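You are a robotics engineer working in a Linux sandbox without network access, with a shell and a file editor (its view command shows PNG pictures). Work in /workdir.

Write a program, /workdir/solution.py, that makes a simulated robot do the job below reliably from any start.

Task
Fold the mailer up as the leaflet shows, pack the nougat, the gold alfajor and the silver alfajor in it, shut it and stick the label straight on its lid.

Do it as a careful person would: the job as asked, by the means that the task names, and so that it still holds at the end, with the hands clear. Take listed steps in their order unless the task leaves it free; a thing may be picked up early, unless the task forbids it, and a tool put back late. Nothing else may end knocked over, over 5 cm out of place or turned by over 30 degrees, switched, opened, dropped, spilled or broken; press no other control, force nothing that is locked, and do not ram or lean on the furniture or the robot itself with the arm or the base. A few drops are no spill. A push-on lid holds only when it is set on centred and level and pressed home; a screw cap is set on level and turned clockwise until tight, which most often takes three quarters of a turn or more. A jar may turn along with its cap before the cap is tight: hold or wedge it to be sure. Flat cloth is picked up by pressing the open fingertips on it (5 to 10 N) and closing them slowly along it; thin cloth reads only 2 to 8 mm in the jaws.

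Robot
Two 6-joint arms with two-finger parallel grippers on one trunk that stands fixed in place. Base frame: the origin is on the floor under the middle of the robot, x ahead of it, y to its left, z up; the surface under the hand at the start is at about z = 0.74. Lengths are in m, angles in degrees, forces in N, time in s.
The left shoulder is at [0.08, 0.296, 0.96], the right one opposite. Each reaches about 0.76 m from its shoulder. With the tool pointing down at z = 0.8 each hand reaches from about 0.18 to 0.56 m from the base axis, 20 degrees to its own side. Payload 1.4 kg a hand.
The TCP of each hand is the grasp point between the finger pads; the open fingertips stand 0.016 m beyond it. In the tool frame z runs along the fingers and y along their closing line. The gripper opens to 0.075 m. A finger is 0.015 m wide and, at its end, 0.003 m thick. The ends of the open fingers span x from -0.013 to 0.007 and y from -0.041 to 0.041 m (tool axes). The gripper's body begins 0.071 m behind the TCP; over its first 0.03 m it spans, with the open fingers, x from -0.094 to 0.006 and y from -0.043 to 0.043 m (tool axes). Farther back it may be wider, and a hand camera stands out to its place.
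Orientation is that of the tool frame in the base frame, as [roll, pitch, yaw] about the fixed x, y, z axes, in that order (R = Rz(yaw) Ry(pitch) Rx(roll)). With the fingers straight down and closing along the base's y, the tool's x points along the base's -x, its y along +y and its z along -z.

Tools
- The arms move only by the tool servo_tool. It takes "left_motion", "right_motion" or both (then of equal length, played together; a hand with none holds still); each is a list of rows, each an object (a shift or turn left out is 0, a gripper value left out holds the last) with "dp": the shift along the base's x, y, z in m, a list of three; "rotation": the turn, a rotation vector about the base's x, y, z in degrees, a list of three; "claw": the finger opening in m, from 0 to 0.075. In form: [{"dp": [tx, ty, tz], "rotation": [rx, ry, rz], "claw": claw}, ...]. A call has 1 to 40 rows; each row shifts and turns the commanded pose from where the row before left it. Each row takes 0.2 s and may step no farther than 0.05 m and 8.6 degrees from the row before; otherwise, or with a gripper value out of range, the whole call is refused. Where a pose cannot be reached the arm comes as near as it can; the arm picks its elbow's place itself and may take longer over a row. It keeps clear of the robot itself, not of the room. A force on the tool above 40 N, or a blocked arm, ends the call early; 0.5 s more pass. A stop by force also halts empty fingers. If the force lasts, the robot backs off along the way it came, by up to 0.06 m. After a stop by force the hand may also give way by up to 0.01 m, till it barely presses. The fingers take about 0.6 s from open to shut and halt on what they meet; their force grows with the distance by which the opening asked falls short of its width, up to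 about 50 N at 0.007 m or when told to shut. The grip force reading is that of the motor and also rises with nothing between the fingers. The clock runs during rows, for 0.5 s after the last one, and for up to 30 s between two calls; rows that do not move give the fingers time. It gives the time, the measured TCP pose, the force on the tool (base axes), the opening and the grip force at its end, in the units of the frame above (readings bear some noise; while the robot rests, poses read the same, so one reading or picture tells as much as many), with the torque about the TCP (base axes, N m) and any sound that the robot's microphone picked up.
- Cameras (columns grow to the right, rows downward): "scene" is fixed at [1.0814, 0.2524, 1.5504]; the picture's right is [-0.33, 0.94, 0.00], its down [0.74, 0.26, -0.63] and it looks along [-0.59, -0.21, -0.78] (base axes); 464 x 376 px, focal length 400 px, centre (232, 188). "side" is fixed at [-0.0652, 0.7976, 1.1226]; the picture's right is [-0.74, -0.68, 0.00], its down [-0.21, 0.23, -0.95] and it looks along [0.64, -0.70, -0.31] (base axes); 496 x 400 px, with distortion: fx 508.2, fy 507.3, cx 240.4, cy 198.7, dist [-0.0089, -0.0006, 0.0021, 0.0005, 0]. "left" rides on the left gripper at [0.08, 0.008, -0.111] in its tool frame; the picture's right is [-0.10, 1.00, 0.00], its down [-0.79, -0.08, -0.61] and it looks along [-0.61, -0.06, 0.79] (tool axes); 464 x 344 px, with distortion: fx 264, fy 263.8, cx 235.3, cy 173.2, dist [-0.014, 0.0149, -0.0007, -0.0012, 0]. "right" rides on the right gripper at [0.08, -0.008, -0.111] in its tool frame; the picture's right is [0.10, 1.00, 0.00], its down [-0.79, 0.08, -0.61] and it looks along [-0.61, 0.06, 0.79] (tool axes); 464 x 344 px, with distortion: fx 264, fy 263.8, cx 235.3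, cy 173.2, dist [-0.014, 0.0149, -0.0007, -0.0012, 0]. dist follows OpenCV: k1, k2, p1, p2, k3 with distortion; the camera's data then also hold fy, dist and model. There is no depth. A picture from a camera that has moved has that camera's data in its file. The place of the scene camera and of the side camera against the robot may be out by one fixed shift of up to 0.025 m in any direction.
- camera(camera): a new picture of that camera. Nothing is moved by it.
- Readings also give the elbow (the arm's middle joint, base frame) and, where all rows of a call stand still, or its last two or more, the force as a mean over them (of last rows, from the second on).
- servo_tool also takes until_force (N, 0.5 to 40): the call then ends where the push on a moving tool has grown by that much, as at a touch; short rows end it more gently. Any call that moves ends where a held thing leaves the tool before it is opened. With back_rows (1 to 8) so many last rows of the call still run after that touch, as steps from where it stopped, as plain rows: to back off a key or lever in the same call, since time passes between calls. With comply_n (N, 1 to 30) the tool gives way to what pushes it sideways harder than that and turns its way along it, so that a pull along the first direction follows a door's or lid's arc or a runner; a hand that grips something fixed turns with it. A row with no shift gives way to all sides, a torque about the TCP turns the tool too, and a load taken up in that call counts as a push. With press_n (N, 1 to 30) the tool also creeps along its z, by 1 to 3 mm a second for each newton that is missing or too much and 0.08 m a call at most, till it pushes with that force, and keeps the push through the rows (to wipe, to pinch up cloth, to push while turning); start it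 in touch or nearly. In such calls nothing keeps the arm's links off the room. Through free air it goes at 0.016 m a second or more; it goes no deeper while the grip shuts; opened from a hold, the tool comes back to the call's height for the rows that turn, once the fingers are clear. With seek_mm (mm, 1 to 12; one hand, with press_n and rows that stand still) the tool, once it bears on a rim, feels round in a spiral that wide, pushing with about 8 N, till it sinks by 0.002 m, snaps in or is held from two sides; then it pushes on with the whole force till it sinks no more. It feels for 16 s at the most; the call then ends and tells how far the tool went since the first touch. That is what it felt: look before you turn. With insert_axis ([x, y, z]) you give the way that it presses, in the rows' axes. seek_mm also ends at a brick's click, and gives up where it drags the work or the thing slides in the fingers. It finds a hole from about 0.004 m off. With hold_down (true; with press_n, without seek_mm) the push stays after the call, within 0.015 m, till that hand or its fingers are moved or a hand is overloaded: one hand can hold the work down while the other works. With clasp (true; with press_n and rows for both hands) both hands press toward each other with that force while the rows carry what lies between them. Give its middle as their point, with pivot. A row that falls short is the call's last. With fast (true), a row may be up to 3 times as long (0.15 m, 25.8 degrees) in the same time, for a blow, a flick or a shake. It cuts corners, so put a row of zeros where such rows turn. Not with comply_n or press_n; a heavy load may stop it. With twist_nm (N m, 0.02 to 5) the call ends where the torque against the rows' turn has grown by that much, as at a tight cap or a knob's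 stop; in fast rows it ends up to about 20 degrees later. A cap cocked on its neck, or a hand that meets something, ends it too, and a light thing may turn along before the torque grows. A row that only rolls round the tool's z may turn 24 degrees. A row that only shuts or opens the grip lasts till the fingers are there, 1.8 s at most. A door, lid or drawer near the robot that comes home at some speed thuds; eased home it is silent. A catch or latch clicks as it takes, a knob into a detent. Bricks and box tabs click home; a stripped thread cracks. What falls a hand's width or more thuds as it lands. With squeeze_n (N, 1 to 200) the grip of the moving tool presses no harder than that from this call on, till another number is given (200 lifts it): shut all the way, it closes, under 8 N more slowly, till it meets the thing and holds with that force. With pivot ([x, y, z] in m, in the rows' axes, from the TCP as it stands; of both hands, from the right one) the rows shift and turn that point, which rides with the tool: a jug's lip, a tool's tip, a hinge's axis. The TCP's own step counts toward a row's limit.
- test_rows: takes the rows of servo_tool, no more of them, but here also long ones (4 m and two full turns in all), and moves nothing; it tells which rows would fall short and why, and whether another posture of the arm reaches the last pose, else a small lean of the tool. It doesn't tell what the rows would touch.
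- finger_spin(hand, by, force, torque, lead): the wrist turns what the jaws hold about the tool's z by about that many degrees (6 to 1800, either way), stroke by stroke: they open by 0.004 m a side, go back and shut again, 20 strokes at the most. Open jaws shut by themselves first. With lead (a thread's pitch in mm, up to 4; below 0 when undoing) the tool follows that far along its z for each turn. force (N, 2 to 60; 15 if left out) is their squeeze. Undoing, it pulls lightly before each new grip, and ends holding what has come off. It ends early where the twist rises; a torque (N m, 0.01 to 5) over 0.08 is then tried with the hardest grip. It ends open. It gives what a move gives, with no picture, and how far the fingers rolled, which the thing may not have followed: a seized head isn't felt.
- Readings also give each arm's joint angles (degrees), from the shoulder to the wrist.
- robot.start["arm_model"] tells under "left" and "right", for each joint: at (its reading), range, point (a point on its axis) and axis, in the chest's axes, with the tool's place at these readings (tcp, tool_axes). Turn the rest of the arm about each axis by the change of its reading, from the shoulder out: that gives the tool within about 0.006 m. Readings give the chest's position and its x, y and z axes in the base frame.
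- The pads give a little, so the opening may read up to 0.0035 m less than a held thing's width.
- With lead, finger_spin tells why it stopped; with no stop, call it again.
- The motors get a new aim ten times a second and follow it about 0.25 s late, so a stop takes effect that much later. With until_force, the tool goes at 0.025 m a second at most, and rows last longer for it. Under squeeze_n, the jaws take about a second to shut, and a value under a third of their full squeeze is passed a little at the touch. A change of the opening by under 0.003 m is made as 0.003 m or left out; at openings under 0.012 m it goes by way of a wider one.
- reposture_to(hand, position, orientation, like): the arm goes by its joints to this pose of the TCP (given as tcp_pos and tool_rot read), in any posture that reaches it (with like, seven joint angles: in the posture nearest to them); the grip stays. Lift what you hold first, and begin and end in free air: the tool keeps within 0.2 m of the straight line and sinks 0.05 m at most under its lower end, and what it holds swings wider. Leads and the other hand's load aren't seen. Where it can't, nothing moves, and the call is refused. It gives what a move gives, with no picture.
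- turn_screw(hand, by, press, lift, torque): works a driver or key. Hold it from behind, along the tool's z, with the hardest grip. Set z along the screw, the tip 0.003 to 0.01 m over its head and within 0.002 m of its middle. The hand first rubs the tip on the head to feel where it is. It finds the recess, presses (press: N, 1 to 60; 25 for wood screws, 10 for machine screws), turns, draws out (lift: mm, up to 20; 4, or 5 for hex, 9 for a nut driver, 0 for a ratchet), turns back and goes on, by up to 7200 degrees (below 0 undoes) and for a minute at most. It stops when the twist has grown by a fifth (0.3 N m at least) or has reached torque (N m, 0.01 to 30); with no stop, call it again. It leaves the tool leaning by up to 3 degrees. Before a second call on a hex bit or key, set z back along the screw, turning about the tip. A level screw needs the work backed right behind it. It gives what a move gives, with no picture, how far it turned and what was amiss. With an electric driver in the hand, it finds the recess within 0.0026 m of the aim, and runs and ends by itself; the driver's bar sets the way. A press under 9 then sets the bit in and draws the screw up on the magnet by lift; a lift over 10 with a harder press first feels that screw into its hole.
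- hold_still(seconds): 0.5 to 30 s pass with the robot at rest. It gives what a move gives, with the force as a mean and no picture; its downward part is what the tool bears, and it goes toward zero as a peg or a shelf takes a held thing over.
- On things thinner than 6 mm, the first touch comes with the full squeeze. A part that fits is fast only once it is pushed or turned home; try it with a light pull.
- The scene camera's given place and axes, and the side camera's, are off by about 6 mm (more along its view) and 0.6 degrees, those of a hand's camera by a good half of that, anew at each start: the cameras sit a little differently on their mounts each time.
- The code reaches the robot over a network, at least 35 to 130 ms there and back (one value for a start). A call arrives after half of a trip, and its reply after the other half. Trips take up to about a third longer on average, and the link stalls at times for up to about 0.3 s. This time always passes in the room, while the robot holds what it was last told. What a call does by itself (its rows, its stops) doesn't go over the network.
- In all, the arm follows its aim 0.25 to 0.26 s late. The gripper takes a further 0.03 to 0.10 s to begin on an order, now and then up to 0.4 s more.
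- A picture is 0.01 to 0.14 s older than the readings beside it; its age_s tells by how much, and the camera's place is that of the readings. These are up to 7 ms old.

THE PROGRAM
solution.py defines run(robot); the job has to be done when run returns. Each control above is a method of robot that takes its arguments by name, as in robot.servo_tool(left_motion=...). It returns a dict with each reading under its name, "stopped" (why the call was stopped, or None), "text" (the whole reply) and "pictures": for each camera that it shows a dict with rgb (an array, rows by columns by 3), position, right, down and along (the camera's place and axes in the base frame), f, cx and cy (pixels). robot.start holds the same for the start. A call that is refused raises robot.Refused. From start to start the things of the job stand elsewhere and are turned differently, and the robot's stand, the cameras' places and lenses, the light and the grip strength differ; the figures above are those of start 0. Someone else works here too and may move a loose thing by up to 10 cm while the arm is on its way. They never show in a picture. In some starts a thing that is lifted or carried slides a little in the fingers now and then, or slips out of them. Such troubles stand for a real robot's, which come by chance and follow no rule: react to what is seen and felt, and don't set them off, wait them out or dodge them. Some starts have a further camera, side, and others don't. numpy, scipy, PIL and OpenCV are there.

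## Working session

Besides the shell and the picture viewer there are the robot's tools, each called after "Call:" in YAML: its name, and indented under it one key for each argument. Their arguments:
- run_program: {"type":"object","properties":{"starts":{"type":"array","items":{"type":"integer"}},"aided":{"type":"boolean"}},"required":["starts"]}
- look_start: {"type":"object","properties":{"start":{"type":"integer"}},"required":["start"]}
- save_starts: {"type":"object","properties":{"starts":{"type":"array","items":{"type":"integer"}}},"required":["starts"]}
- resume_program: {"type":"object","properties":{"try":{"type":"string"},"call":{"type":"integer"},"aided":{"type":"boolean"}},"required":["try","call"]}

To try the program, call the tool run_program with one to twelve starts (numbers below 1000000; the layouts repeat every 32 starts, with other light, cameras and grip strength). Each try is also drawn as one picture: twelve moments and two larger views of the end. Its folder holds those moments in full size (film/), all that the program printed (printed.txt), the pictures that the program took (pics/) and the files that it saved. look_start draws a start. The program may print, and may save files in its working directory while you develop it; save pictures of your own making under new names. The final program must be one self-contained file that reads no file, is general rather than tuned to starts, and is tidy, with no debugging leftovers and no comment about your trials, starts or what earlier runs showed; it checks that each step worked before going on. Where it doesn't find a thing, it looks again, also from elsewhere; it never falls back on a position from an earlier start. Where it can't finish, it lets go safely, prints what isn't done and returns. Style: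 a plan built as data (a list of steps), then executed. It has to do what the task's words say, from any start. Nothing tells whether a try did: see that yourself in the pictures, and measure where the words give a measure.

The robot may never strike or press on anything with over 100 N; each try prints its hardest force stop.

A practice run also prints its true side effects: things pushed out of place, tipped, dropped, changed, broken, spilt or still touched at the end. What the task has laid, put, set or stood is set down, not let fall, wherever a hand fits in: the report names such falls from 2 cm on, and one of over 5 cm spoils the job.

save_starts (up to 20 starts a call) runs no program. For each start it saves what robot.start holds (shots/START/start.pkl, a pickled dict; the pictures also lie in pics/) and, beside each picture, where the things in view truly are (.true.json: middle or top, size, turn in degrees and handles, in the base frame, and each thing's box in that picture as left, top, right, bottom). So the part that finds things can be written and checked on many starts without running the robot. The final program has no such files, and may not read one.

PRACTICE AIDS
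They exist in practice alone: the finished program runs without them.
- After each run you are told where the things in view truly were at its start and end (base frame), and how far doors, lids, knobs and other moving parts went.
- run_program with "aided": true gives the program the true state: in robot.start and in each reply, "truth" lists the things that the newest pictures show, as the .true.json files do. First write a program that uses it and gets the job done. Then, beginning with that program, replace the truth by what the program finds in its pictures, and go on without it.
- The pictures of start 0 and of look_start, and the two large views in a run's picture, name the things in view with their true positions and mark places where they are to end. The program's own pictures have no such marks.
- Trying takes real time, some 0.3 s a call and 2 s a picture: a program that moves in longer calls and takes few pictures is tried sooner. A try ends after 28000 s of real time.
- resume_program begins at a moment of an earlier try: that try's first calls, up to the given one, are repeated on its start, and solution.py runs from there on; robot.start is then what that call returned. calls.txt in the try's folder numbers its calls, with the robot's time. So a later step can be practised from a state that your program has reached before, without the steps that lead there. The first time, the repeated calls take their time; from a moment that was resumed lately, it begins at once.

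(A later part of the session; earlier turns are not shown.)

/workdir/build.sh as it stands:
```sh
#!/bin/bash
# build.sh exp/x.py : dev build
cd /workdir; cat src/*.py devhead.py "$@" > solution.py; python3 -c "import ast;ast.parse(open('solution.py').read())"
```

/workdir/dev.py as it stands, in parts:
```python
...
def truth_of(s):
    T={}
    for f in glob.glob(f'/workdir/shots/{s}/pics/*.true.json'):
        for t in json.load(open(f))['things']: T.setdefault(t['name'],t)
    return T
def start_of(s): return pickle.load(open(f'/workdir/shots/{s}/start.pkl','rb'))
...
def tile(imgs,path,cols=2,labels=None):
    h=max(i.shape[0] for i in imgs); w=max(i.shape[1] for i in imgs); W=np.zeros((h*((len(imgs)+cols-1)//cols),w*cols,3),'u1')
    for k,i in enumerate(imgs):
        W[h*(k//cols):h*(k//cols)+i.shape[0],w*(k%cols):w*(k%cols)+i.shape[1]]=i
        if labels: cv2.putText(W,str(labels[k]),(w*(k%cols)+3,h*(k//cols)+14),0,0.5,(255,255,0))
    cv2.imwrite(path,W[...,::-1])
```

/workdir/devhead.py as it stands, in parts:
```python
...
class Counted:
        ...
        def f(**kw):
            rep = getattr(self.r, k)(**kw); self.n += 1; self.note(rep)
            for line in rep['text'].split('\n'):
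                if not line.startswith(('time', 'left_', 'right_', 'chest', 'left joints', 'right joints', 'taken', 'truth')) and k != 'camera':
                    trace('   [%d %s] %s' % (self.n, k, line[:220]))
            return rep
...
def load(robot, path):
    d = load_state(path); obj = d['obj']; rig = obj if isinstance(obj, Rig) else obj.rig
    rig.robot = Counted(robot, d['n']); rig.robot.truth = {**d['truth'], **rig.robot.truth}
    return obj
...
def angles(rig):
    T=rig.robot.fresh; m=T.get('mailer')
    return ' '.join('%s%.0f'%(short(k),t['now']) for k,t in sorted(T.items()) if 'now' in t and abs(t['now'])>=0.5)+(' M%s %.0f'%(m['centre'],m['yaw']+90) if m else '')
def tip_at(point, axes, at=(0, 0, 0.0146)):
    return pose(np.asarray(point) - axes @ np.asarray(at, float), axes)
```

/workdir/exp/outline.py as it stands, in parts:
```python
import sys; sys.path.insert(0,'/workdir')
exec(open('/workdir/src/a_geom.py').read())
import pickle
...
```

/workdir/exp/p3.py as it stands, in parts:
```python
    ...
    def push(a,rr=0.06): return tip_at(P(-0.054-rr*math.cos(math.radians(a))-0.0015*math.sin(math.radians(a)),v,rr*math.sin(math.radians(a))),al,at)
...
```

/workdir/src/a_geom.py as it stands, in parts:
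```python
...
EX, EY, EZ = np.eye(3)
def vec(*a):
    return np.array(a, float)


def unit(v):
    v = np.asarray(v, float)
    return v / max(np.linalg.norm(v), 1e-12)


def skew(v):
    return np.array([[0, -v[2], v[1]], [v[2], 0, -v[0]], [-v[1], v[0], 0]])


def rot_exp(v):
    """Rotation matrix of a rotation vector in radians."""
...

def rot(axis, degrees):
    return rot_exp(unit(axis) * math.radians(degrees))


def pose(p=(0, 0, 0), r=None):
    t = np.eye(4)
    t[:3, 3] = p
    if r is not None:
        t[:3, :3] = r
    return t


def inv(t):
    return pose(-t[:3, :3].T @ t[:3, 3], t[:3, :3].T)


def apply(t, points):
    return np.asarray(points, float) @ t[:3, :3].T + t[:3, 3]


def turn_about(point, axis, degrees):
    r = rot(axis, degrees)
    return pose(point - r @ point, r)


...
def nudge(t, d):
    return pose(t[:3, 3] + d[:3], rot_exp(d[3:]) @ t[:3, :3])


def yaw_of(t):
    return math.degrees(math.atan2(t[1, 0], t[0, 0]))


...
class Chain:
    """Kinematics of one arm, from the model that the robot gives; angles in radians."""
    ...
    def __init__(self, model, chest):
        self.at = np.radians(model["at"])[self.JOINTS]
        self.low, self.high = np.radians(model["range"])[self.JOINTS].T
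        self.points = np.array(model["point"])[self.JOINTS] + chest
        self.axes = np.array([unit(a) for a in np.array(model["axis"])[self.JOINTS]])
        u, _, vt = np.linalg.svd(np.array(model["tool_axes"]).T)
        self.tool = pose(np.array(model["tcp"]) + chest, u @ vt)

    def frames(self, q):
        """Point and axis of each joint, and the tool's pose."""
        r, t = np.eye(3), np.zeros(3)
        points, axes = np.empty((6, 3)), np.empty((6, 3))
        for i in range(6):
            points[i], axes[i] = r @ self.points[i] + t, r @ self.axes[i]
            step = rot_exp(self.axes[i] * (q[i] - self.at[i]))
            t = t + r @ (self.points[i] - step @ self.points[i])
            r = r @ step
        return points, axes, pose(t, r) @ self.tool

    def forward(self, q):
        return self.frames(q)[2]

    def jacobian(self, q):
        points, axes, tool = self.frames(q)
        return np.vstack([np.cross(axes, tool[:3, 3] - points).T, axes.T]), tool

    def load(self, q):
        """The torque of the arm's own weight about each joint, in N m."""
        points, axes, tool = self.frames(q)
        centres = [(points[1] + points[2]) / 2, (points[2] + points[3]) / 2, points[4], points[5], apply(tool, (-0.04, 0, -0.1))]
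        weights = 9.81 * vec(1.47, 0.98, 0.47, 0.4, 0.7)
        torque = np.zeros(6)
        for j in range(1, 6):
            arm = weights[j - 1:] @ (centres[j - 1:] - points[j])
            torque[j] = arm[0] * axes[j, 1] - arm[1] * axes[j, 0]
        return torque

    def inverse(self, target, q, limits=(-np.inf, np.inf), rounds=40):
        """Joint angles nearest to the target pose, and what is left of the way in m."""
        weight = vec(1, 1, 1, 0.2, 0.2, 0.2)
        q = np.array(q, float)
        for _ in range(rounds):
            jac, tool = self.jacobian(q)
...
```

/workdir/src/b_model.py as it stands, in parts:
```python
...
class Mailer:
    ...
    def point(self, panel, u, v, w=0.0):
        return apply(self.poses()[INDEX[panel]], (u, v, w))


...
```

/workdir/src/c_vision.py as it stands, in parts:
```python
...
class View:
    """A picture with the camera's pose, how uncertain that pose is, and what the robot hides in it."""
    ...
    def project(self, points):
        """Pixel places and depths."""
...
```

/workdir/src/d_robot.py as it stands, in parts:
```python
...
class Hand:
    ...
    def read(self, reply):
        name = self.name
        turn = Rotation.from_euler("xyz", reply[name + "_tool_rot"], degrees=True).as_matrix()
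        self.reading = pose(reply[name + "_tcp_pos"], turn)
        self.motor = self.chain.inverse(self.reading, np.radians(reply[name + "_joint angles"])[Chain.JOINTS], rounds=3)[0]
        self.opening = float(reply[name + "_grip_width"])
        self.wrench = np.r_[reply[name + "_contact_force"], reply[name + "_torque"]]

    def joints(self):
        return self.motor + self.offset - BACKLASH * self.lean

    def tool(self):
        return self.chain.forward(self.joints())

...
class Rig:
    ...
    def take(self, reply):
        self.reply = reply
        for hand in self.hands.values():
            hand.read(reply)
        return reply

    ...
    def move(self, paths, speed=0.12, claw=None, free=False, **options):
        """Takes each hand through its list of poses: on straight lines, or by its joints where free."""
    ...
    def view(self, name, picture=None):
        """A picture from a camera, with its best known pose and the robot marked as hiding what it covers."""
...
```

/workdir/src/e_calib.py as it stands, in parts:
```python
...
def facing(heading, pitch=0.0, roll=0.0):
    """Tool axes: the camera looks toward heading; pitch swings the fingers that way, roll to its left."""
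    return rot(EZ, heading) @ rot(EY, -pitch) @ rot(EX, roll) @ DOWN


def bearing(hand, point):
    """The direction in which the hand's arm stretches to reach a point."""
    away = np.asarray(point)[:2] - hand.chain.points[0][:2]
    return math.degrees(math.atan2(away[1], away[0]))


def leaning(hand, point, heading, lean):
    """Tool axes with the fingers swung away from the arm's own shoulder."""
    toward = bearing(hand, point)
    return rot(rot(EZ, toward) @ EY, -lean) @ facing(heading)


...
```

Call:
resume_program:
  try: "007_start14"
  call: 25
  aided: true

```text
start 14: the program ran to its end; ended at 160 s after 35 calls; force stops 0; side effects: sb box is still touched; sb box left side is still touched; picture: runs/013_start14/film.png
truly, at the start (base frame, m): mailer middle [0.456, 0.097, 0.741], turned -85.0 degrees; nougat middle [0.643, 0.29, 0.748], turned -30.0 degrees; mailer inside top [0.46, 0.097, 0.743], turned -85.0 degrees; gold alfajor middle [0.465, -0.243, 0.749], turned -52.0 degrees; silver alfajor middle [0.514, -0.333, 0.749], turned 104.0 degrees; label middle [0.549, -0.16, 0.815], turned -93.0 degrees; mailer front wall middle [0.366, 0.089, 0.741], turned to -0.0 degrees (shut 90.0, open 0.0); mailer left front ear middle [0.358, 0.193, 0.741], turned to -0.0 degrees (shut 90.0, open 0.0); mailer right inner wall middle [0.473, -0.102, 0.741], turned to 0.0 degrees (shut 90.0, open 0.0); mailer left outer wall middle [0.445, 0.216, 0.741], turned to -0.0 degrees (shut 90.0, open 0.0); mailer right front ear middle [0.376, -0.015, 0.741], turned to -0.0 degrees (shut 90.0, open 0.0); mailer right wall top middle [0.469, -0.063, 0.741], turned to 0.0 degrees (shut 90.0, open 0.0); mailer left wall top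 middle [0.442, 0.256, 0.741], turned to 0.0 degrees (shut 90.0, open 0.0); mailer right outer wall middle [0.466, -0.023, 0.741], turned to -0.0 degrees (shut 90.0, open 0.0); mailer left inner wall middle [0.439, 0.295, 0.741], turned to 0.0 degrees (shut 90.0, open 0.0); label feeder middle [0.59, -0.163, 0.777], turned -93.0 degrees
truly, at the end (base frame, m): mailer middle [0.458, 0.096, 0.741], turned -85.0 degrees; nougat middle [0.643, 0.29, 0.748], turned -30.0 degrees; mailer inside top [0.462, 0.097, 0.743], turned -85.0 degrees; gold alfajor middle [0.465, -0.243, 0.749], turned -52.0 degrees; silver alfajor middle [0.514, -0.333, 0.749], turned 104.0 degrees; label middle [0.549, -0.16, 0.815], turned -93.0 degrees; mailer left wall top middle [0.451, 0.182, 0.818], turned to -1.0 degrees (shut 90.0, open 0.0); mailer left outer wall middle [0.451, 0.181, 0.778], turned to 88.2 degrees (shut 90.0, open 0.0); mailer left inner wall middle [0.45, 0.185, 0.857], turned to -1.1 degrees (shut 90.0, open 0.0); mailer right outer wall middle [0.468, -0.023, 0.742], turned to 0.1 degrees (shut 90.0, open 0.0); mailer right wall top middle [0.472, -0.063, 0.742], turned to -0.0 degrees (shut 90.0, open 0.0); mailer right front ear middle [0.378, -0.015, 0.742], turned to 0.0 degrees (shut 90.0, open 0.0); mailer right back ear middle [0.556, 0.001, 0.742], turned to 0.0 degrees (shut 90.0, open 0.0); mailer left back ear middle [0.538, 0.208, 0.742], turned to 0.0 degrees (shut 90.0, open 0.0); mailer left front ear middle [0.36, 0.192, 0.742], turned to 0.0 degrees (shut 90.0, open 0.0); mailer front wall middle [0.368, 0.089, 0.742], turned to 0.0 degrees (shut 90.0, open 0.0)
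truly, parts that move: mailer front wall turns from 90 (shut) to 0 (open) degrees: -0 at the start, -0 to 0.1 on the way, 0 at the end; mailer left front ear turns from 90 (shut) to 0 (open) degrees: -0 at the start, -0 to -0 on the way, 0 at the end; mailer right inner wall turns from 90 (shut) to 0 (open) degrees: 0 at the start, 0 to 0 on the way, -0 at the end; mailer left outer wall turns from 90 (shut) to 0 (open) degrees: -0 at the start, -0 to 140.2 on the way, 88.2 at the end; mailer right front ear turns from 90 (shut) to 0 (open) degrees: -0 at the start, -0 to -0 on the way, 0 at the end; mailer right wall top turns from 90 (shut) to 0 (open) degrees: 0 at the start, 0 to 0 on the way, -0 at the end; mailer left wall top turns from 90 (shut) to 0 (open) degrees: 0 at the start, -6.5 to 13.5 on the way, -1 at the end; mailer right outer wall turns from 90 (shut) to 0 (open) degrees: -0 at the start, -0 to 0.2 on the way, 0.1 at the end
touch [  1.7 244.9   0.7] [-0.1  0.3 -2.1]  M[0.456, 0.097, 0.741] 5
in [  0.8 233.2   0.9] [ 0.  -0.9 -0.1]  M[0.456, 0.097, 0.741] 5
push [  1.6 230.4   0.7] [ 0.2 -3.9 -1.1]  M[0.456, 0.097, 0.741] 5
arc 5 [  1.1 228.9  13.5] [ 0.  -3.5 -0.5] Li3 Lo2 Lt3 M[0.456, 0.097, 0.741] 5
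arc 20 [  1.4 218.7  53.1] [ 0.2 -3.2 -1. ] Li9 Lo11 Lt10 M[0.456, 0.097, 0.741] 5
arc 35 [  1.6 201.   84.6] [-0.2 -2.6 -0.6] Li13 Lo22 Lt14 M[0.456, 0.097, 0.741] 5
arc 50 [  1.7 176.7 112.6] [-0.2 -1.8 -1. ] Li12 Lo37 Lt13 M[0.456, 0.097, 0.741] 5
arc 65 [  1.6 147.1 132. ] [-0.2 -0.9 -0.8] Li12 Lo51 Lt13 M[0.456, 0.097, 0.741] 5
released [ -0.  160.2 162.6] [-0.5 -0.2 -0.4] Lo17 Lt-0 M[0.456, 0.097, 0.741] 5
under [ -0.9 193.4   8.7] [0.3 0.1 0.7] Lo22 M[0.456, 0.097, 0.741] 5
== saved under call 46 sim 88 real 70
to 70 [  1.4 110.2  63.8] [ 0.7 -3.6 -3.6] Li-1 Lo65 Lt-1 M[0.456, 0.096, 0.741] 5
  back [ -1.  171.8  32.4] [-0.4 -0.1  0.3] Li2 Lo34 Lt2 M[0.457, 0.096, 0.741] 5
to 90 [ 0.9 84.5 66.2] [ 0.2 -1.4 -1.9] Lo87 M[0.457, 0.096, 0.741] 5
held [ 1.2 83.9 66.1] [-0.  -1.1 -1.6] Lo88 M[0.457, 0.096, 0.741] 5
  back [ -0.9 155.3  41. ] [-0.   0.   0.5] Lo48 Lt0 M[0.457, 0.096, 0.741] 5
rested [ -0.1 156.3  41.1] [-0.  -0.3  0.3] Lo48 Lt0 M[0.457, 0.096, 0.741] 5
to 110 [ 2.7 67.3 55.5] [-0.1 -1.4 -0.2] Li-0 Lo104 M[0.457, 0.096, 0.741] 5
  back [ -1.  122.1  45.2] [-0.2  0.1  0.6] Lo60 M[0.457, 0.096, 0.741] 5
to 130 [-1.  47.3 45.9] [ 0.8 -1.   0. ] Li1 Lo128 Lt1 M[0.458, 0.096, 0.741] 5
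  back [ -1.2 104.   55.4] [-0.3  0.2  0.5] Li1 Lo69 Lt1 M[0.458, 0.096, 0.741] 5
to 150 [-1.2 36.9 39.3] [ 2.  -4.1 -3.7] Li-6 Lo140 Lt-6 M[0.458, 0.096, 0.741] 5
  back [-0.5 83.7 60.1] [-0.  -0.1  0.5] Li-1 Lo89 Lt-1 M[0.458, 0.096, 0.741] 5
rested [ 2.9 84.4 63.1] [-0.  -0.7 -0.3] Li-1 Lo88 Lt-1 M[0.458, 0.096, 0.741] 5
== saved a call 60 sim 160 real 205
```

```bash
cd /workdir && cat > exp/p5.py <<'E'
def run(robot):
    rig=load(robot,'/workdir/runs/013_start14/state_a.pkl'); M=rig.mailer; L,R=rig.left,rig.right; F=M.frame; yaw=yaw_of(F)
    P=lambda u,v,w=0: apply(F,(u,v,w)); V=F[:3,1]
    def log(tag,h,at): print(tag,(apply(inv(F),apply(h.tool(),at))*1000).round(1),h.push().round(1),angles(rig))
    at=vec(0,-0.003,0.0146); al=facing(yaw,0,-45)
    def arc(a,r): return tip_at(P(0,0.0833+r*math.cos(math.radians(a)),r*math.sin(math.radians(a))),al,at)
    for a in (80,70,60,45,25):
        rig.move({L:arc(a,0.06)},0.05); log('back %d'%a,L,at)
    rig.take(rig.robot.hold_still(seconds=20)); log('rested',L,at)
    rig.view('side'); rig.view('scene')
E
./build.sh exp/p5.py; tail -3 runs/013_start14/calls.txt | cut -c1-150
```

```text
58 136.3 s servo_tool
59 138.9 s servo_tool
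60 159.5 s hold_still
```

Call:
resume_program:
  try: "013_start14"
  call: 60
  aided: true

```text
start 14: the program ran to its end; ended at 186 s after 8 calls; force stops 0; side effects: sb box is still touched; picture: runs/014_start14/film.png
truly, at the start (base frame, m): mailer middle [0.456, 0.097, 0.741], turned -85.0 degrees; nougat middle [0.643, 0.29, 0.748], turned -30.0 degrees; mailer inside top [0.46, 0.097, 0.743], turned -85.0 degrees; gold alfajor middle [0.465, -0.243, 0.749], turned -52.0 degrees; silver alfajor middle [0.514, -0.333, 0.749], turned 104.0 degrees; label middle [0.549, -0.16, 0.815], turned -93.0 degrees; mailer front wall middle [0.366, 0.089, 0.741], turned to -0.0 degrees (shut 90.0, open 0.0); mailer left front ear middle [0.358, 0.193, 0.741], turned to -0.0 degrees (shut 90.0, open 0.0); mailer right inner wall middle [0.473, -0.102, 0.741], turned to 0.0 degrees (shut 90.0, open 0.0); mailer left outer wall middle [0.445, 0.216, 0.741], turned to -0.0 degrees (shut 90.0, open 0.0); mailer right front ear middle [0.376, -0.015, 0.741], turned to -0.0 degrees (shut 90.0, open 0.0); mailer right wall top middle [0.469, -0.063, 0.741], turned to 0.0 degrees (shut 90.0, open 0.0); mailer left wall top middle [0.442, 0.256, 0.741], turned to 0.0 degrees (shut 90.0, open 0.0); mailer right outer wall middle [0.466, -0.023, 0.741], turned to -0.0 degrees (shut 90.0, open 0.0); mailer left inner wall middle [0.439, 0.295, 0.741], turned to 0.0 degrees (shut 90.0, open 0.0); label feeder middle [0.59, -0.163, 0.777], turned -93.0 degrees
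truly, at the end (base frame, m): mailer middle [0.458, 0.097, 0.741], turned -85.0 degrees; nougat middle [0.643, 0.29, 0.748], turned -30.0 degrees; mailer inside top [0.462, 0.097, 0.743], turned -85.0 degrees; gold alfajor middle [0.465, -0.243, 0.749], turned -52.0 degrees; silver alfajor middle [0.514, -0.333, 0.749], turned 104.0 degrees; label middle [0.549, -0.16, 0.815], turned -93.0 degrees; mailer right outer wall middle [0.469, -0.023, 0.742], turned to 0.1 degrees (shut 90.0, open 0.0); mailer left outer wall middle [0.45, 0.19, 0.777], turned to 73.2 degrees (shut 90.0, open 0.0); mailer left wall top middle [0.449, 0.202, 0.815], turned to -1.0 degrees (shut 90.0, open 0.0); mailer left inner wall middle [0.448, 0.214, 0.852], turned to -1.1 degrees (shut 90.0, open 0.0); mailer right wall top middle [0.472, -0.063, 0.742], turned to -0.0 degrees (shut 90.0, open 0.0); mailer right front ear middle [0.379, -0.015, 0.742], turned to 0.0 degrees (shut 90.0, open 0.0); mailer right back ear middle [0.556, 0.001, 0.742], turned to 0.0 degrees (shut 90.0, open 0.0); mailer left back ear middle [0.538, 0.208, 0.742], turned to 0.0 degrees (shut 90.0, open 0.0); mailer left front ear middle [0.361, 0.193, 0.742], turned to 0.0 degrees (shut 90.0, open 0.0); mailer front wall middle [0.369, 0.089, 0.742], turned to 0.0 degrees (shut 90.0, open 0.0)
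truly, parts that move: mailer front wall turns from 90 (shut) to 0 (open) degrees: -0 at the start, -0 to 0.1 on the way, 0 at the end; mailer left front ear turns from 90 (shut) to 0 (open) degrees: -0 at the start, -0 to -0 on the way, 0 at the end; mailer right inner wall turns from 90 (shut) to 0 (open) degrees: 0 at the start, 0 to 0 on the way, -0 at the end; mailer left outer wall turns from 90 (shut) to 0 (open) degrees: -0 at the start, -0 to 140.2 on the way, 73.2 at the end; mailer right front ear turns from 90 (shut) to 0 (open) degrees: -0 at the start, -0 to -0 on the way, 0 at the end; mailer right wall top turns from 90 (shut) to 0 (open) degrees: 0 at the start, 0 to 0 on the way, -0 at the end; mailer left wall top turns from 90 (shut) to 0 (open) degrees: 0 at the start, -6.5 to 13.5 on the way, -1 at the end; mailer right outer wall turns from 90 (shut) to 0 (open) degrees: -0 at the start, -0 to 0.2 on the way, 0.1 at the end
back 80 [-0.1 93.8 58.3] [-0.2  0.1  0.4] Li-1 Lo79 Lt-1 M[0.458, 0.097, 0.741] 5
back 70 [ -0.7 103.6  56.4] [0.1 0.1 0.4] Li-1 Lo73 Lt-1 M[0.458, 0.097, 0.741] 5
back 60 [ -1.2 113.3  51.4] [0.1 0.1 0.5] Li-1 Lo73 Lt-1 M[0.458, 0.097, 0.741] 5
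back 45 [  0.1 126.2  41.2] [-0.   0.1  0.5] Li-1 Lo73 Lt-1 M[0.458, 0.097, 0.741] 5
back 25 [  1.3 139.6  24.2] [ 0.4 -0.4 -0. ] Li-1 Lo73 Lt-1 M[0.458, 0.097, 0.741] 5
rested [  3.8 140.5  23.9] [ 0.3 -0.5 -0.2] Li-1 Lo73 Lt-1 M[0.458, 0.097, 0.741] 5
```

```bash
cd /workdir && cat > exp/p6.py <<'E'
def run(robot):
    rig=load(robot,'/workdir/runs/013_start14/state_under.pkl'); M=rig.mailer; L,R=rig.left,rig.right; F=M.frame; yaw=yaw_of(F)
    P=lambda u,v,w=0: apply(F,(u,v,w)); V=F[:3,1]
    ax=leaning(R,P(0,-0.11),bearing(R,P(0,-0.11)),20); ar=vec(0.007,0,0.016)
    rig.move({R:[nudge(R.tool(),vec(0,0,0.02,0,0,0)),tip_at(P(-0.02,-0.10,0.02),ax,ar)]},0.1); rig.move({R:tip_at(P(-0.02,-0.10,0.002),ax,ar)},0.04,force={R:vec(0,0,-10)})
    at=vec(0,-0.003,0.0146)
    def arc(a): 
        r=float(np.interp(a,[15,50],[0.10,0.06])); al=facing(yaw,0,float(np.interp(a,[60,130],[-55,-25])))
        return tip_at(P(0,0.0833+r*math.cos(math.radians(a)),r*math.sin(math.radians(a))),al,at)
    now=lambda: rig.robot.fresh['mailer left outer wall']['now']
    low=10
    for top,dwell in ((60,0),(60,15),(100,0),(100,3),(100,20),(135,0),(135,3),(135,20),(170,0),(170,3),(170,20)):
        rig.move({L:[arc(a) for a in np.linspace(low,top,8)]},0.15); a0=now()
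        if dwell: rig.take(rig.robot.hold_still(seconds=dwell))
        a1=now(); f=L.push(); low=max(5,min(a1*0.55-25,55))
        rig.move({L:[arc(a) for a in np.linspace(top,low,6)]},0.15); a2=now()
        rig.take(rig.robot.hold_still(seconds=3)); print(top,dwell,'peak',a0,a1,f.round(1),'set',a2,now(),angles(rig))
E
./build.sh exp/p6.py
```

```text
(no output)
```

Call:
resume_program:
  try: "013_start14"
  call: 46
  aided: true

```text
start 14: the program ran to its end; ended at 282 s after 42 calls; force stops 0; side effects: sb box right side is still touched; picture: runs/015_start14/film.png
truly, at the start (base frame, m): mailer middle [0.456, 0.097, 0.741], turned -85.0 degrees; nougat middle [0.643, 0.29, 0.748], turned -30.0 degrees; mailer inside top [0.46, 0.097, 0.743], turned -85.0 degrees; gold alfajor middle [0.465, -0.243, 0.749], turned -52.0 degrees; silver alfajor middle [0.514, -0.333, 0.749], turned 104.0 degrees; label middle [0.549, -0.16, 0.815], turned -93.0 degrees; mailer front wall middle [0.366, 0.089, 0.741], turned to -0.0 degrees (shut 90.0, open 0.0); mailer left front ear middle [0.358, 0.193, 0.741], turned to -0.0 degrees (shut 90.0, open 0.0); mailer right inner wall middle [0.473, -0.102, 0.741], turned to 0.0 degrees (shut 90.0, open 0.0); mailer left outer wall middle [0.445, 0.216, 0.741], turned to -0.0 degrees (shut 90.0, open 0.0); mailer right front ear middle [0.376, -0.015, 0.741], turned to -0.0 degrees (shut 90.0, open 0.0); mailer right wall top middle [0.469, -0.063, 0.741], turned to 0.0 degrees (shut 90.0, open 0.0); mailer left wall top middle [0.442, 0.256, 0.741], turned to 0.0 degrees (shut 90.0, open 0.0); mailer right outer wall middle [0.466, -0.023, 0.741], turned to -0.0 degrees (shut 90.0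, open 0.0); mailer left inner wall middle [0.439, 0.295, 0.741], turned to 0.0 degrees (shut 90.0, open 0.0); label feeder middle [0.59, -0.163, 0.777], turned -93.0 degrees
truly, at the end (base frame, m): mailer middle [0.459, 0.096, 0.742], turned -86.0 degrees; nougat middle [0.643, 0.29, 0.748], turned -30.0 degrees; mailer inside top [0.463, 0.096, 0.743], turned -86.0 degrees; gold alfajor middle [0.465, -0.243, 0.749], turned -52.0 degrees; silver alfajor middle [0.514, -0.333, 0.749], turned 104.0 degrees; label middle [0.549, -0.16, 0.815], turned -93.0 degrees; mailer right outer wall middle [0.468, -0.024, 0.741], turned to 0.1 degrees (shut 90.0, open 0.0); mailer left wall top middle [0.453, 0.186, 0.818], turned to 0.1 degrees (shut 90.0, open 0.0); mailer left outer wall middle [0.453, 0.182, 0.778], turned to 84.1 degrees (shut 90.0, open 0.0); mailer right wall top middle [0.47, -0.064, 0.741], turned to 0.3 degrees (shut 90.0, open 0.0); mailer right front ear middle [0.378, -0.014, 0.742], turned to 1.0 degrees (shut 90.0, open 0.0); mailer left inner wall middle [0.452, 0.19, 0.857], turned to 0.2 degrees (shut 90.0, open 0.0); mailer right inner wall middle [0.473, -0.103, 0.742], turned to 0.0 degrees (shut 90.0, open 0.0); mailer left front ear middle [0.363, 0.193, 0.742], turned to 0.0 degrees (shut 90.0, open 0.0); mailer left back ear middle [0.541, 0.206, 0.742], turned to 0.0 degrees (shut 90.0, open 0.0); mailer right back ear middle [0.555, -0.002, 0.742], turned to 1.0 degrees (shut 90.0, open 0.0)
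truly, parts that move: mailer front wall turns from 90 (shut) to 0 (open) degrees: -0 at the start, -0 to 0.1 on the way, 0 at the end; mailer left front ear turns from 90 (shut) to 0 (open) degrees: -0 at the start, -0 to -0 on the way, 0 at the end; mailer right inner wall turns from 90 (shut) to 0 (open) degrees: 0 at the start, 0 to 0.1 on the way, 0 at the end; mailer left outer wall turns from 90 (shut) to 0 (open) degrees: -0 at the start, -0 to 142.2 on the way, 84.1 at the end; mailer right front ear turns from 90 (shut) to 0 (open) degrees: -0 at the start, -0 to 1.2 on the way, 1 at the end; mailer right wall top turns from 90 (shut) to 0 (open) degrees: 0 at the start, 0 to 0.3 on the way, 0.3 at the end; mailer left wall top turns from 90 (shut) to 0 (open) degrees: 0 at the start, -1.8 to 13.5 on the way, 0.1 at the end; mailer right outer wall turns from 90 (shut) to 0 (open) degrees: -0 at the start, -0 to 1.1 on the way, 0.1 at the end
60 0 peak 53.9 53.9 [ 1.6 -4.7 -3.2] set 24.2 24.2 Li1 Lo24 Lt1 Rbe1 Rfe1 M[0.456, 0.096, 0.742] 5
60 15 peak 54.4 55.8 [ 0.6 -3.5 -2.6] set 28.8 28.8 Li1 Lo29 Lt1 Rbe1 Rfe1 M[0.457, 0.096, 0.742] 4
100 0 peak 93.8 93.8 [ 0.1 -1.1 -0.1] set 44.3 44.3 Lo44 Rbe1 Rfe1 M[0.457, 0.096, 0.742] 4
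100 3 peak 94.1 93.7 [ 0.  -1.   0.4] set 50.2 50.2 Lo50 Rbe1 Rfe1 M[0.458, 0.096, 0.742] 4
100 20 peak 94.8 94.7 [-0.1 -0.7  0.4] set 52.2 52.2 Lo52 Lt0 Rbe1 Rfe1 M[0.458, 0.096, 0.742] 4
135 0 peak 133.0 133.0 [ 0.4 -0.5 -0.1] set 66.1 66.1 Lo66 Rbe1 Rfe1 M[0.458, 0.096, 0.742] 4
135 3 peak 133.3 134.7 [ 0.  -0.  -0.3] set 76.5 76.5 Lo76 Rbe1 Rfe1 M[0.458, 0.096, 0.742] 4
135 20 peak 135.4 136.6 [-0.   0.5  1. ] set 80.2 80.2 Lo80 Rbe1 Rfe1 M[0.458, 0.096, 0.742] 4
170 0 peak 142.2 142.2 [  2.7  -6.1 -12.3] set 82.3 82.3 Lo82 Rbe1 Rfe1 M[0.459, 0.096, 0.742] 4
170 3 peak 142.1 142.1 [  3.2  -6.6 -11.9] set 83.7 83.7 Lo84 Rbe1 Rfe1 M[0.459, 0.096, 0.742] 4
170 20 peak 142.1 142.1 [  3.   -6.4 -12. ] set 84.1 84.1 Lo84 Rbe1 Rfe1 M[0.459, 0.096, 0.742] 4
```

```bash
cd /workdir
python3 - <<'E'
s=open('src/a_geom.py').read()
s=s.replace('''def pose(p=(0, 0, 0), r=None):
    t = np.eye(4)
    t[:3, 3] = p
    if r is not None:
        t[:3, :3] = r
    return t
''','''def pose(p=(0, 0, 0), r=np.eye(3)):
    """A pose from a place and axes, or an array of poses from arrays of them."""
    p = np.asarray(p, float)
    t = np.zeros(np.broadcast_shapes(p.shape[:-1], r.shape[:-2]) + (4, 4))
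    t[..., :3, :3], t[..., :3, 3], t[..., 3, 3] = r, p, 1
    return t
''')
s=s.replace('''def rot(axis, degrees):
    return rot_exp(unit(axis) * math.radians(degrees))
''','''def rot(axis, degrees):
    """Rotation about an axis, or an array of them for an array of angles."""
    k, angle = skew(unit(axis)), np.radians(degrees)[..., None, None]
    return np.eye(3) + np.sin(angle) * k + (1 - np.cos(angle)) * (k @ k)


def turned(r, v):
    return (r @ np.asarray(v, float)[..., None])[..., 0]
''')
s=s.replace('''    r = rot(axis, degrees)
    return pose(point - r @ point, r)''','''    r = rot(axis, degrees)
    return pose(point - turned(r, point), r)''')
s=s.replace('''        self.tool = pose(np.array(model["tcp"]) + chest, u @ vt)
''','''        self.tool = pose(np.array(model["tcp"]) + chest, u @ vt)
        wrist = self.points[5] + self.axes[5] * ((self.points[4] - self.points[5]) @ self.axes[5])
        self.wrist = apply(inv(self.tool), wrist)
        self.bones = np.linalg.norm(np.diff([*self.points[1:4], wrist], axis=0), axis=1)
        self.zero = np.zeros(6)
        self.zero = self.at - self.postures(self.tool)[0]

    def postures(self, tools):
        """Joint angles for an array of poses, with the places of shoulder, elbow and both wrist joints.
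        Beyond the arm's reach the elbow's angle goes on falling."""
        x, y, z = np.moveaxis(tools[..., :3, :3], -1, 0)
        wrist = tools[..., :3, 3] + turned(tools[..., :3, :3], self.wrist)
        azimuth = np.arctan2(wrist[..., 1] - self.points[0, 1], wrist[..., 0] - self.points[0, 0])
        ahead = np.stack([np.cos(azimuth), np.sin(azimuth), 0 * azimuth], -1)
        aside = np.cross(EZ, ahead)
        pitch = np.arctan2((z * ahead).sum(-1), -z[..., 2])
        along = ahead * np.sin(pitch)[..., None] - EZ * np.cos(pitch)[..., None]
        shoulder = self.points[0] * (1, 1, 0) + EZ * self.points[1, 2] + ahead * np.linalg.norm((self.points[1] - self.points[0])[:2])
        upper, fore, short = self.bones
        span = wrist - short * along - shoulder
        cosine = ((span ** 2).sum(-1) - upper ** 2 - fore ** 2) / (2 * upper * fore)
        bend = np.arccos(np.clip(cosine, -1, 1))
        rise = np.arctan2((span * ahead).sum(-1), span[..., 2]) - np.arctan2(fore * np.sin(bend), upper + fore * np.cos(bend))
        elbow = shoulder + upper * (ahead * np.sin(rise)[..., None] + EZ * np.cos(rise)[..., None])
        fifth = np.cross(along, aside)
        q = np.stack([-azimuth, rise, bend - 6 * np.maximum(cosine - 1, 0), np.pi - pitch - rise - bend,
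                      np.arcsin(np.clip((z * aside).sum(-1), -1, 1)), np.arctan2(-(fifth * y).sum(-1), -(fifth * x).sum(-1))], -1)
        return q + self.zero, np.stack([shoulder, elbow, shoulder + span, wrist], -2)

    def tools(self, q):
        """The tool's poses for an array of joint angles."""
        out = self.tool
        for i in reversed(range(6)):
            out = turn_about(self.points[i], self.axes[i], np.degrees(q[..., i] - self.at[i])) @ out
        return out
''')
open('src/a_geom.py','w').write(s)
E
python3 - <<'E'
exec(open('/workdir/dev.py').read())
for s in (0,14):
  st=start_of(s)
  for n in ('left','right'):
    c=Chain(st['arm_model'][n],np.array(st['chest position']))
    q=np.random.default_rng(0).uniform(np.radians([-60,-30,30,-60,30,-110]),np.radians([60,90,150,85,150,110]),(2000,6))
    T=c.tools(q); q2,B=c.postures(T); ok=(np.abs(q2-q).max(1)<0.05)
    print(np.degrees(c.zero).round(2),c.bones,c.wrist,ok.mean(),np.degrees(np.abs(q2-q)[ok].max(0)).round(2),np.abs(T[0]-c.forward(q[0])).max())
E
```

```text
[ -0.     0.01  13.77 -13.78  90.    -0.  ] [0.264  0.2523 0.0741] [-0.044  -0.     -0.1663] 0.977 [0.2  0.05 0.09 0.08 0.11 0.17] 3.885780586188048e-16Traceback (most recent call last):
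  File "<stdin>", line 8, in <module>
    return umr_maximum(a, axis, None, out, keepdims, initial, where)
ValueError: zero-size array to reduction operation maximum which has no identity
```

```bash
cd /workdir && python3 - <<'E'
exec(open('/workdir/dev.py').read())
print(start_of(14)['arm_model']['right'])
E
```

```text
{'at': [18.33, 16.27, 0.0, 91.81, 71.05, 89.09, 17.54], 'range': [[-148.0, 173.0], [-88.0, 118.0], [0.0, 0.0], [2.0, 175.0], [-88.0, 88.0], [2.0, 178.0], [-118.0, 118.0]], 'point': [[0.06, -0.3, -0.0409], [0.079, -0.2937, 0.0], [0.079, -0.2937, 0.0], [0.1492, -0.2704, 0.2534], [0.388, -0.1913, 0.2344], [0.4265, -0.1786, 0.161], [0.3894, -0.1903, 0.1251]], 'axis': [[0.0, 0.0, 1.0], [-0.3144, 0.9493, 0.0], [0.0, 0.0, 0.0], [-0.3144, 0.9493, 0.0], [-0.3144, 0.9493, 0.0], [-0.9492, -0.3144, -0.015], [0.0092, 0.0198, -0.9998]], 'slides': [False, False, False, False, False, False, False], 'tcp': [0.3466, -0.1883, -0.0063], 'tool_axes': [[-0.9999, -0.0138, -0.0095], [-0.014, 0.9997, 0.0197], [0.0092, 0.0198, -0.9998]]}
```

```bash
cd /workdir && python3 - <<'E'
s=open('src/a_geom.py').read()
s=s.replace("        self.zero = np.zeros(6)\n","        self.sense = np.where([1, 0, 0, 0, 1, 1], -self.axes[0, 2], 1)\n        self.zero = np.zeros(6)\n").replace("return q + self.zero, np.stack","return q * self.sense + self.zero, np.stack")
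open('src/a_geom.py','w').write(s)
E
python3 - <<'E'
exec(open('/workdir/dev.py').read())
for s in (0,14):
  st=start_of(s)
  for n in ('left','right'):
    c=Chain(st['arm_model'][n],np.array(st['chest position']))
    q=np.random.default_rng(0).uniform(np.radians([-60,-30,30,-60,30,-110]),np.radians([60,90,150,85,150,110]),(2000,6))
    T=c.tools(q); q2,B=c.postures(T); ok=(np.abs(q2-q).max(1)<0.05)
    print(np.degrees(c.zero).round(2),ok.mean(),np.degrees(np.abs(q2-q)[ok].max(0)).round(2))
# top-down rectified views of some layouts
ims=[]
for s in (0,3,8,14,21,5):
    st=start_of(s); v=View(st['pictures']['scene']); T=truth_of(s)
    xs,ys=np.arange(1.0,0.1,-0.002),np.arange(0.55,-0.65,-0.002)
    g=np.stack(list(np.meshgrid(xs,ys,indexing='ij'))+[np.full((len(xs),len(ys)),0.74)],-1)
    px=v.project(g.reshape(-1,3))[0].reshape(len(xs),len(ys),2)
    im=cv2.remap(st['pictures']['scene']['rgb'],px.astype('f4'),None,cv2.INTER_LINEAR)
    for x in np.arange(0.2,1,0.1):
        for y in np.arange(-0.6,0.55,0.1): cv2.circle(im,(int((0.55-y)/0.002),int((1-x)/0.002)),1,(255,255,0),-1)
    f=T['label feeder']; F=pose(f['centre'],rot(EZ,f['yaw']+90)); c=apply(F,[(a*0.059,b*0.06,0) for a,b in ((1,1),(1,-1),(-1,-1),(-1,1))])
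    cv2.polylines(im,[np.c_[(0.55-c[:,1])/0.002,(1-c[:,0])/0.002].astype('i4')],True,(255,0,0))
    ims.append(im)
tile(ims,'v/a.png',3,[0,3,8,14,21,5])
E
```

```text
[ -0.     0.01  13.77 -13.78  90.    -0.  ] 0.977 [0.2  0.05 0.09 0.08 0.11 0.17]
[ -0.    -0.02  13.78 -13.76  90.    -0.01] 0.977 [0.02 0.06 0.11 0.07 0.01 0.02]
[ -0.01  -0.02  13.78 -13.77  90.    -0.01] 0.977 [0.23 0.03 0.07 0.06 0.13 0.2 ]
[  0.    -0.    13.76 -13.77  90.     0.  ] 0.977 [0.15 0.01 0.03 0.17 0.08 0.16]Traceback (most recent call last):
  File "<stdin>", line 19, in <module>
KeyError: 'label feeder'
```

```bash
cd /workdir && cat > exp/top.py <<'E'
exec(open('/workdir/dev.py').read())
ims=[]; S=[int(a) for a in sys.argv[1:]]
for s in S:
    st=start_of(s); v=View(st['pictures']['scene']); T=truth_of(s)
    xs,ys=np.arange(1.0,0.1,-0.002),np.arange(0.55,-0.65,-0.002)
    g=np.stack(list(np.meshgrid(xs,ys,indexing='ij'))+[np.full((len(xs),len(ys)),0.74)],-1)
    px=v.project(g.reshape(-1,3))[0].reshape(len(xs),len(ys),2)
    im=cv2.remap(st['pictures']['scene']['rgb'],px.astype('f4'),None,cv2.INTER_LINEAR)
    for x in np.arange(0.2,1,0.1):
        for y in np.arange(-0.6,0.55,0.1): cv2.circle(im,(int((0.55-y)/0.002),int((1-x)/0.002)),1,(255,255,0),-1)
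    f=T.get('label feeder')
    if f:
        F=pose(f['centre'],rot(EZ,f['yaw']+90)); c=apply(F,[(a*0.059,b*0.06,0) for a,b in ((1,1),(1,-1),(-1,-1),(-1,1))])
        cv2.polylines(im,[np.c_[(0.55-c[:,1])/0.002,(1-c[:,0])/0.002].astype('i4')],True,(255,0,0))
    ims.append(im)
tile(ims,'v/a.png',3,S)
E
python3 exp/top.py 0 3 8 14 21 5
```

```text
(no output)
```

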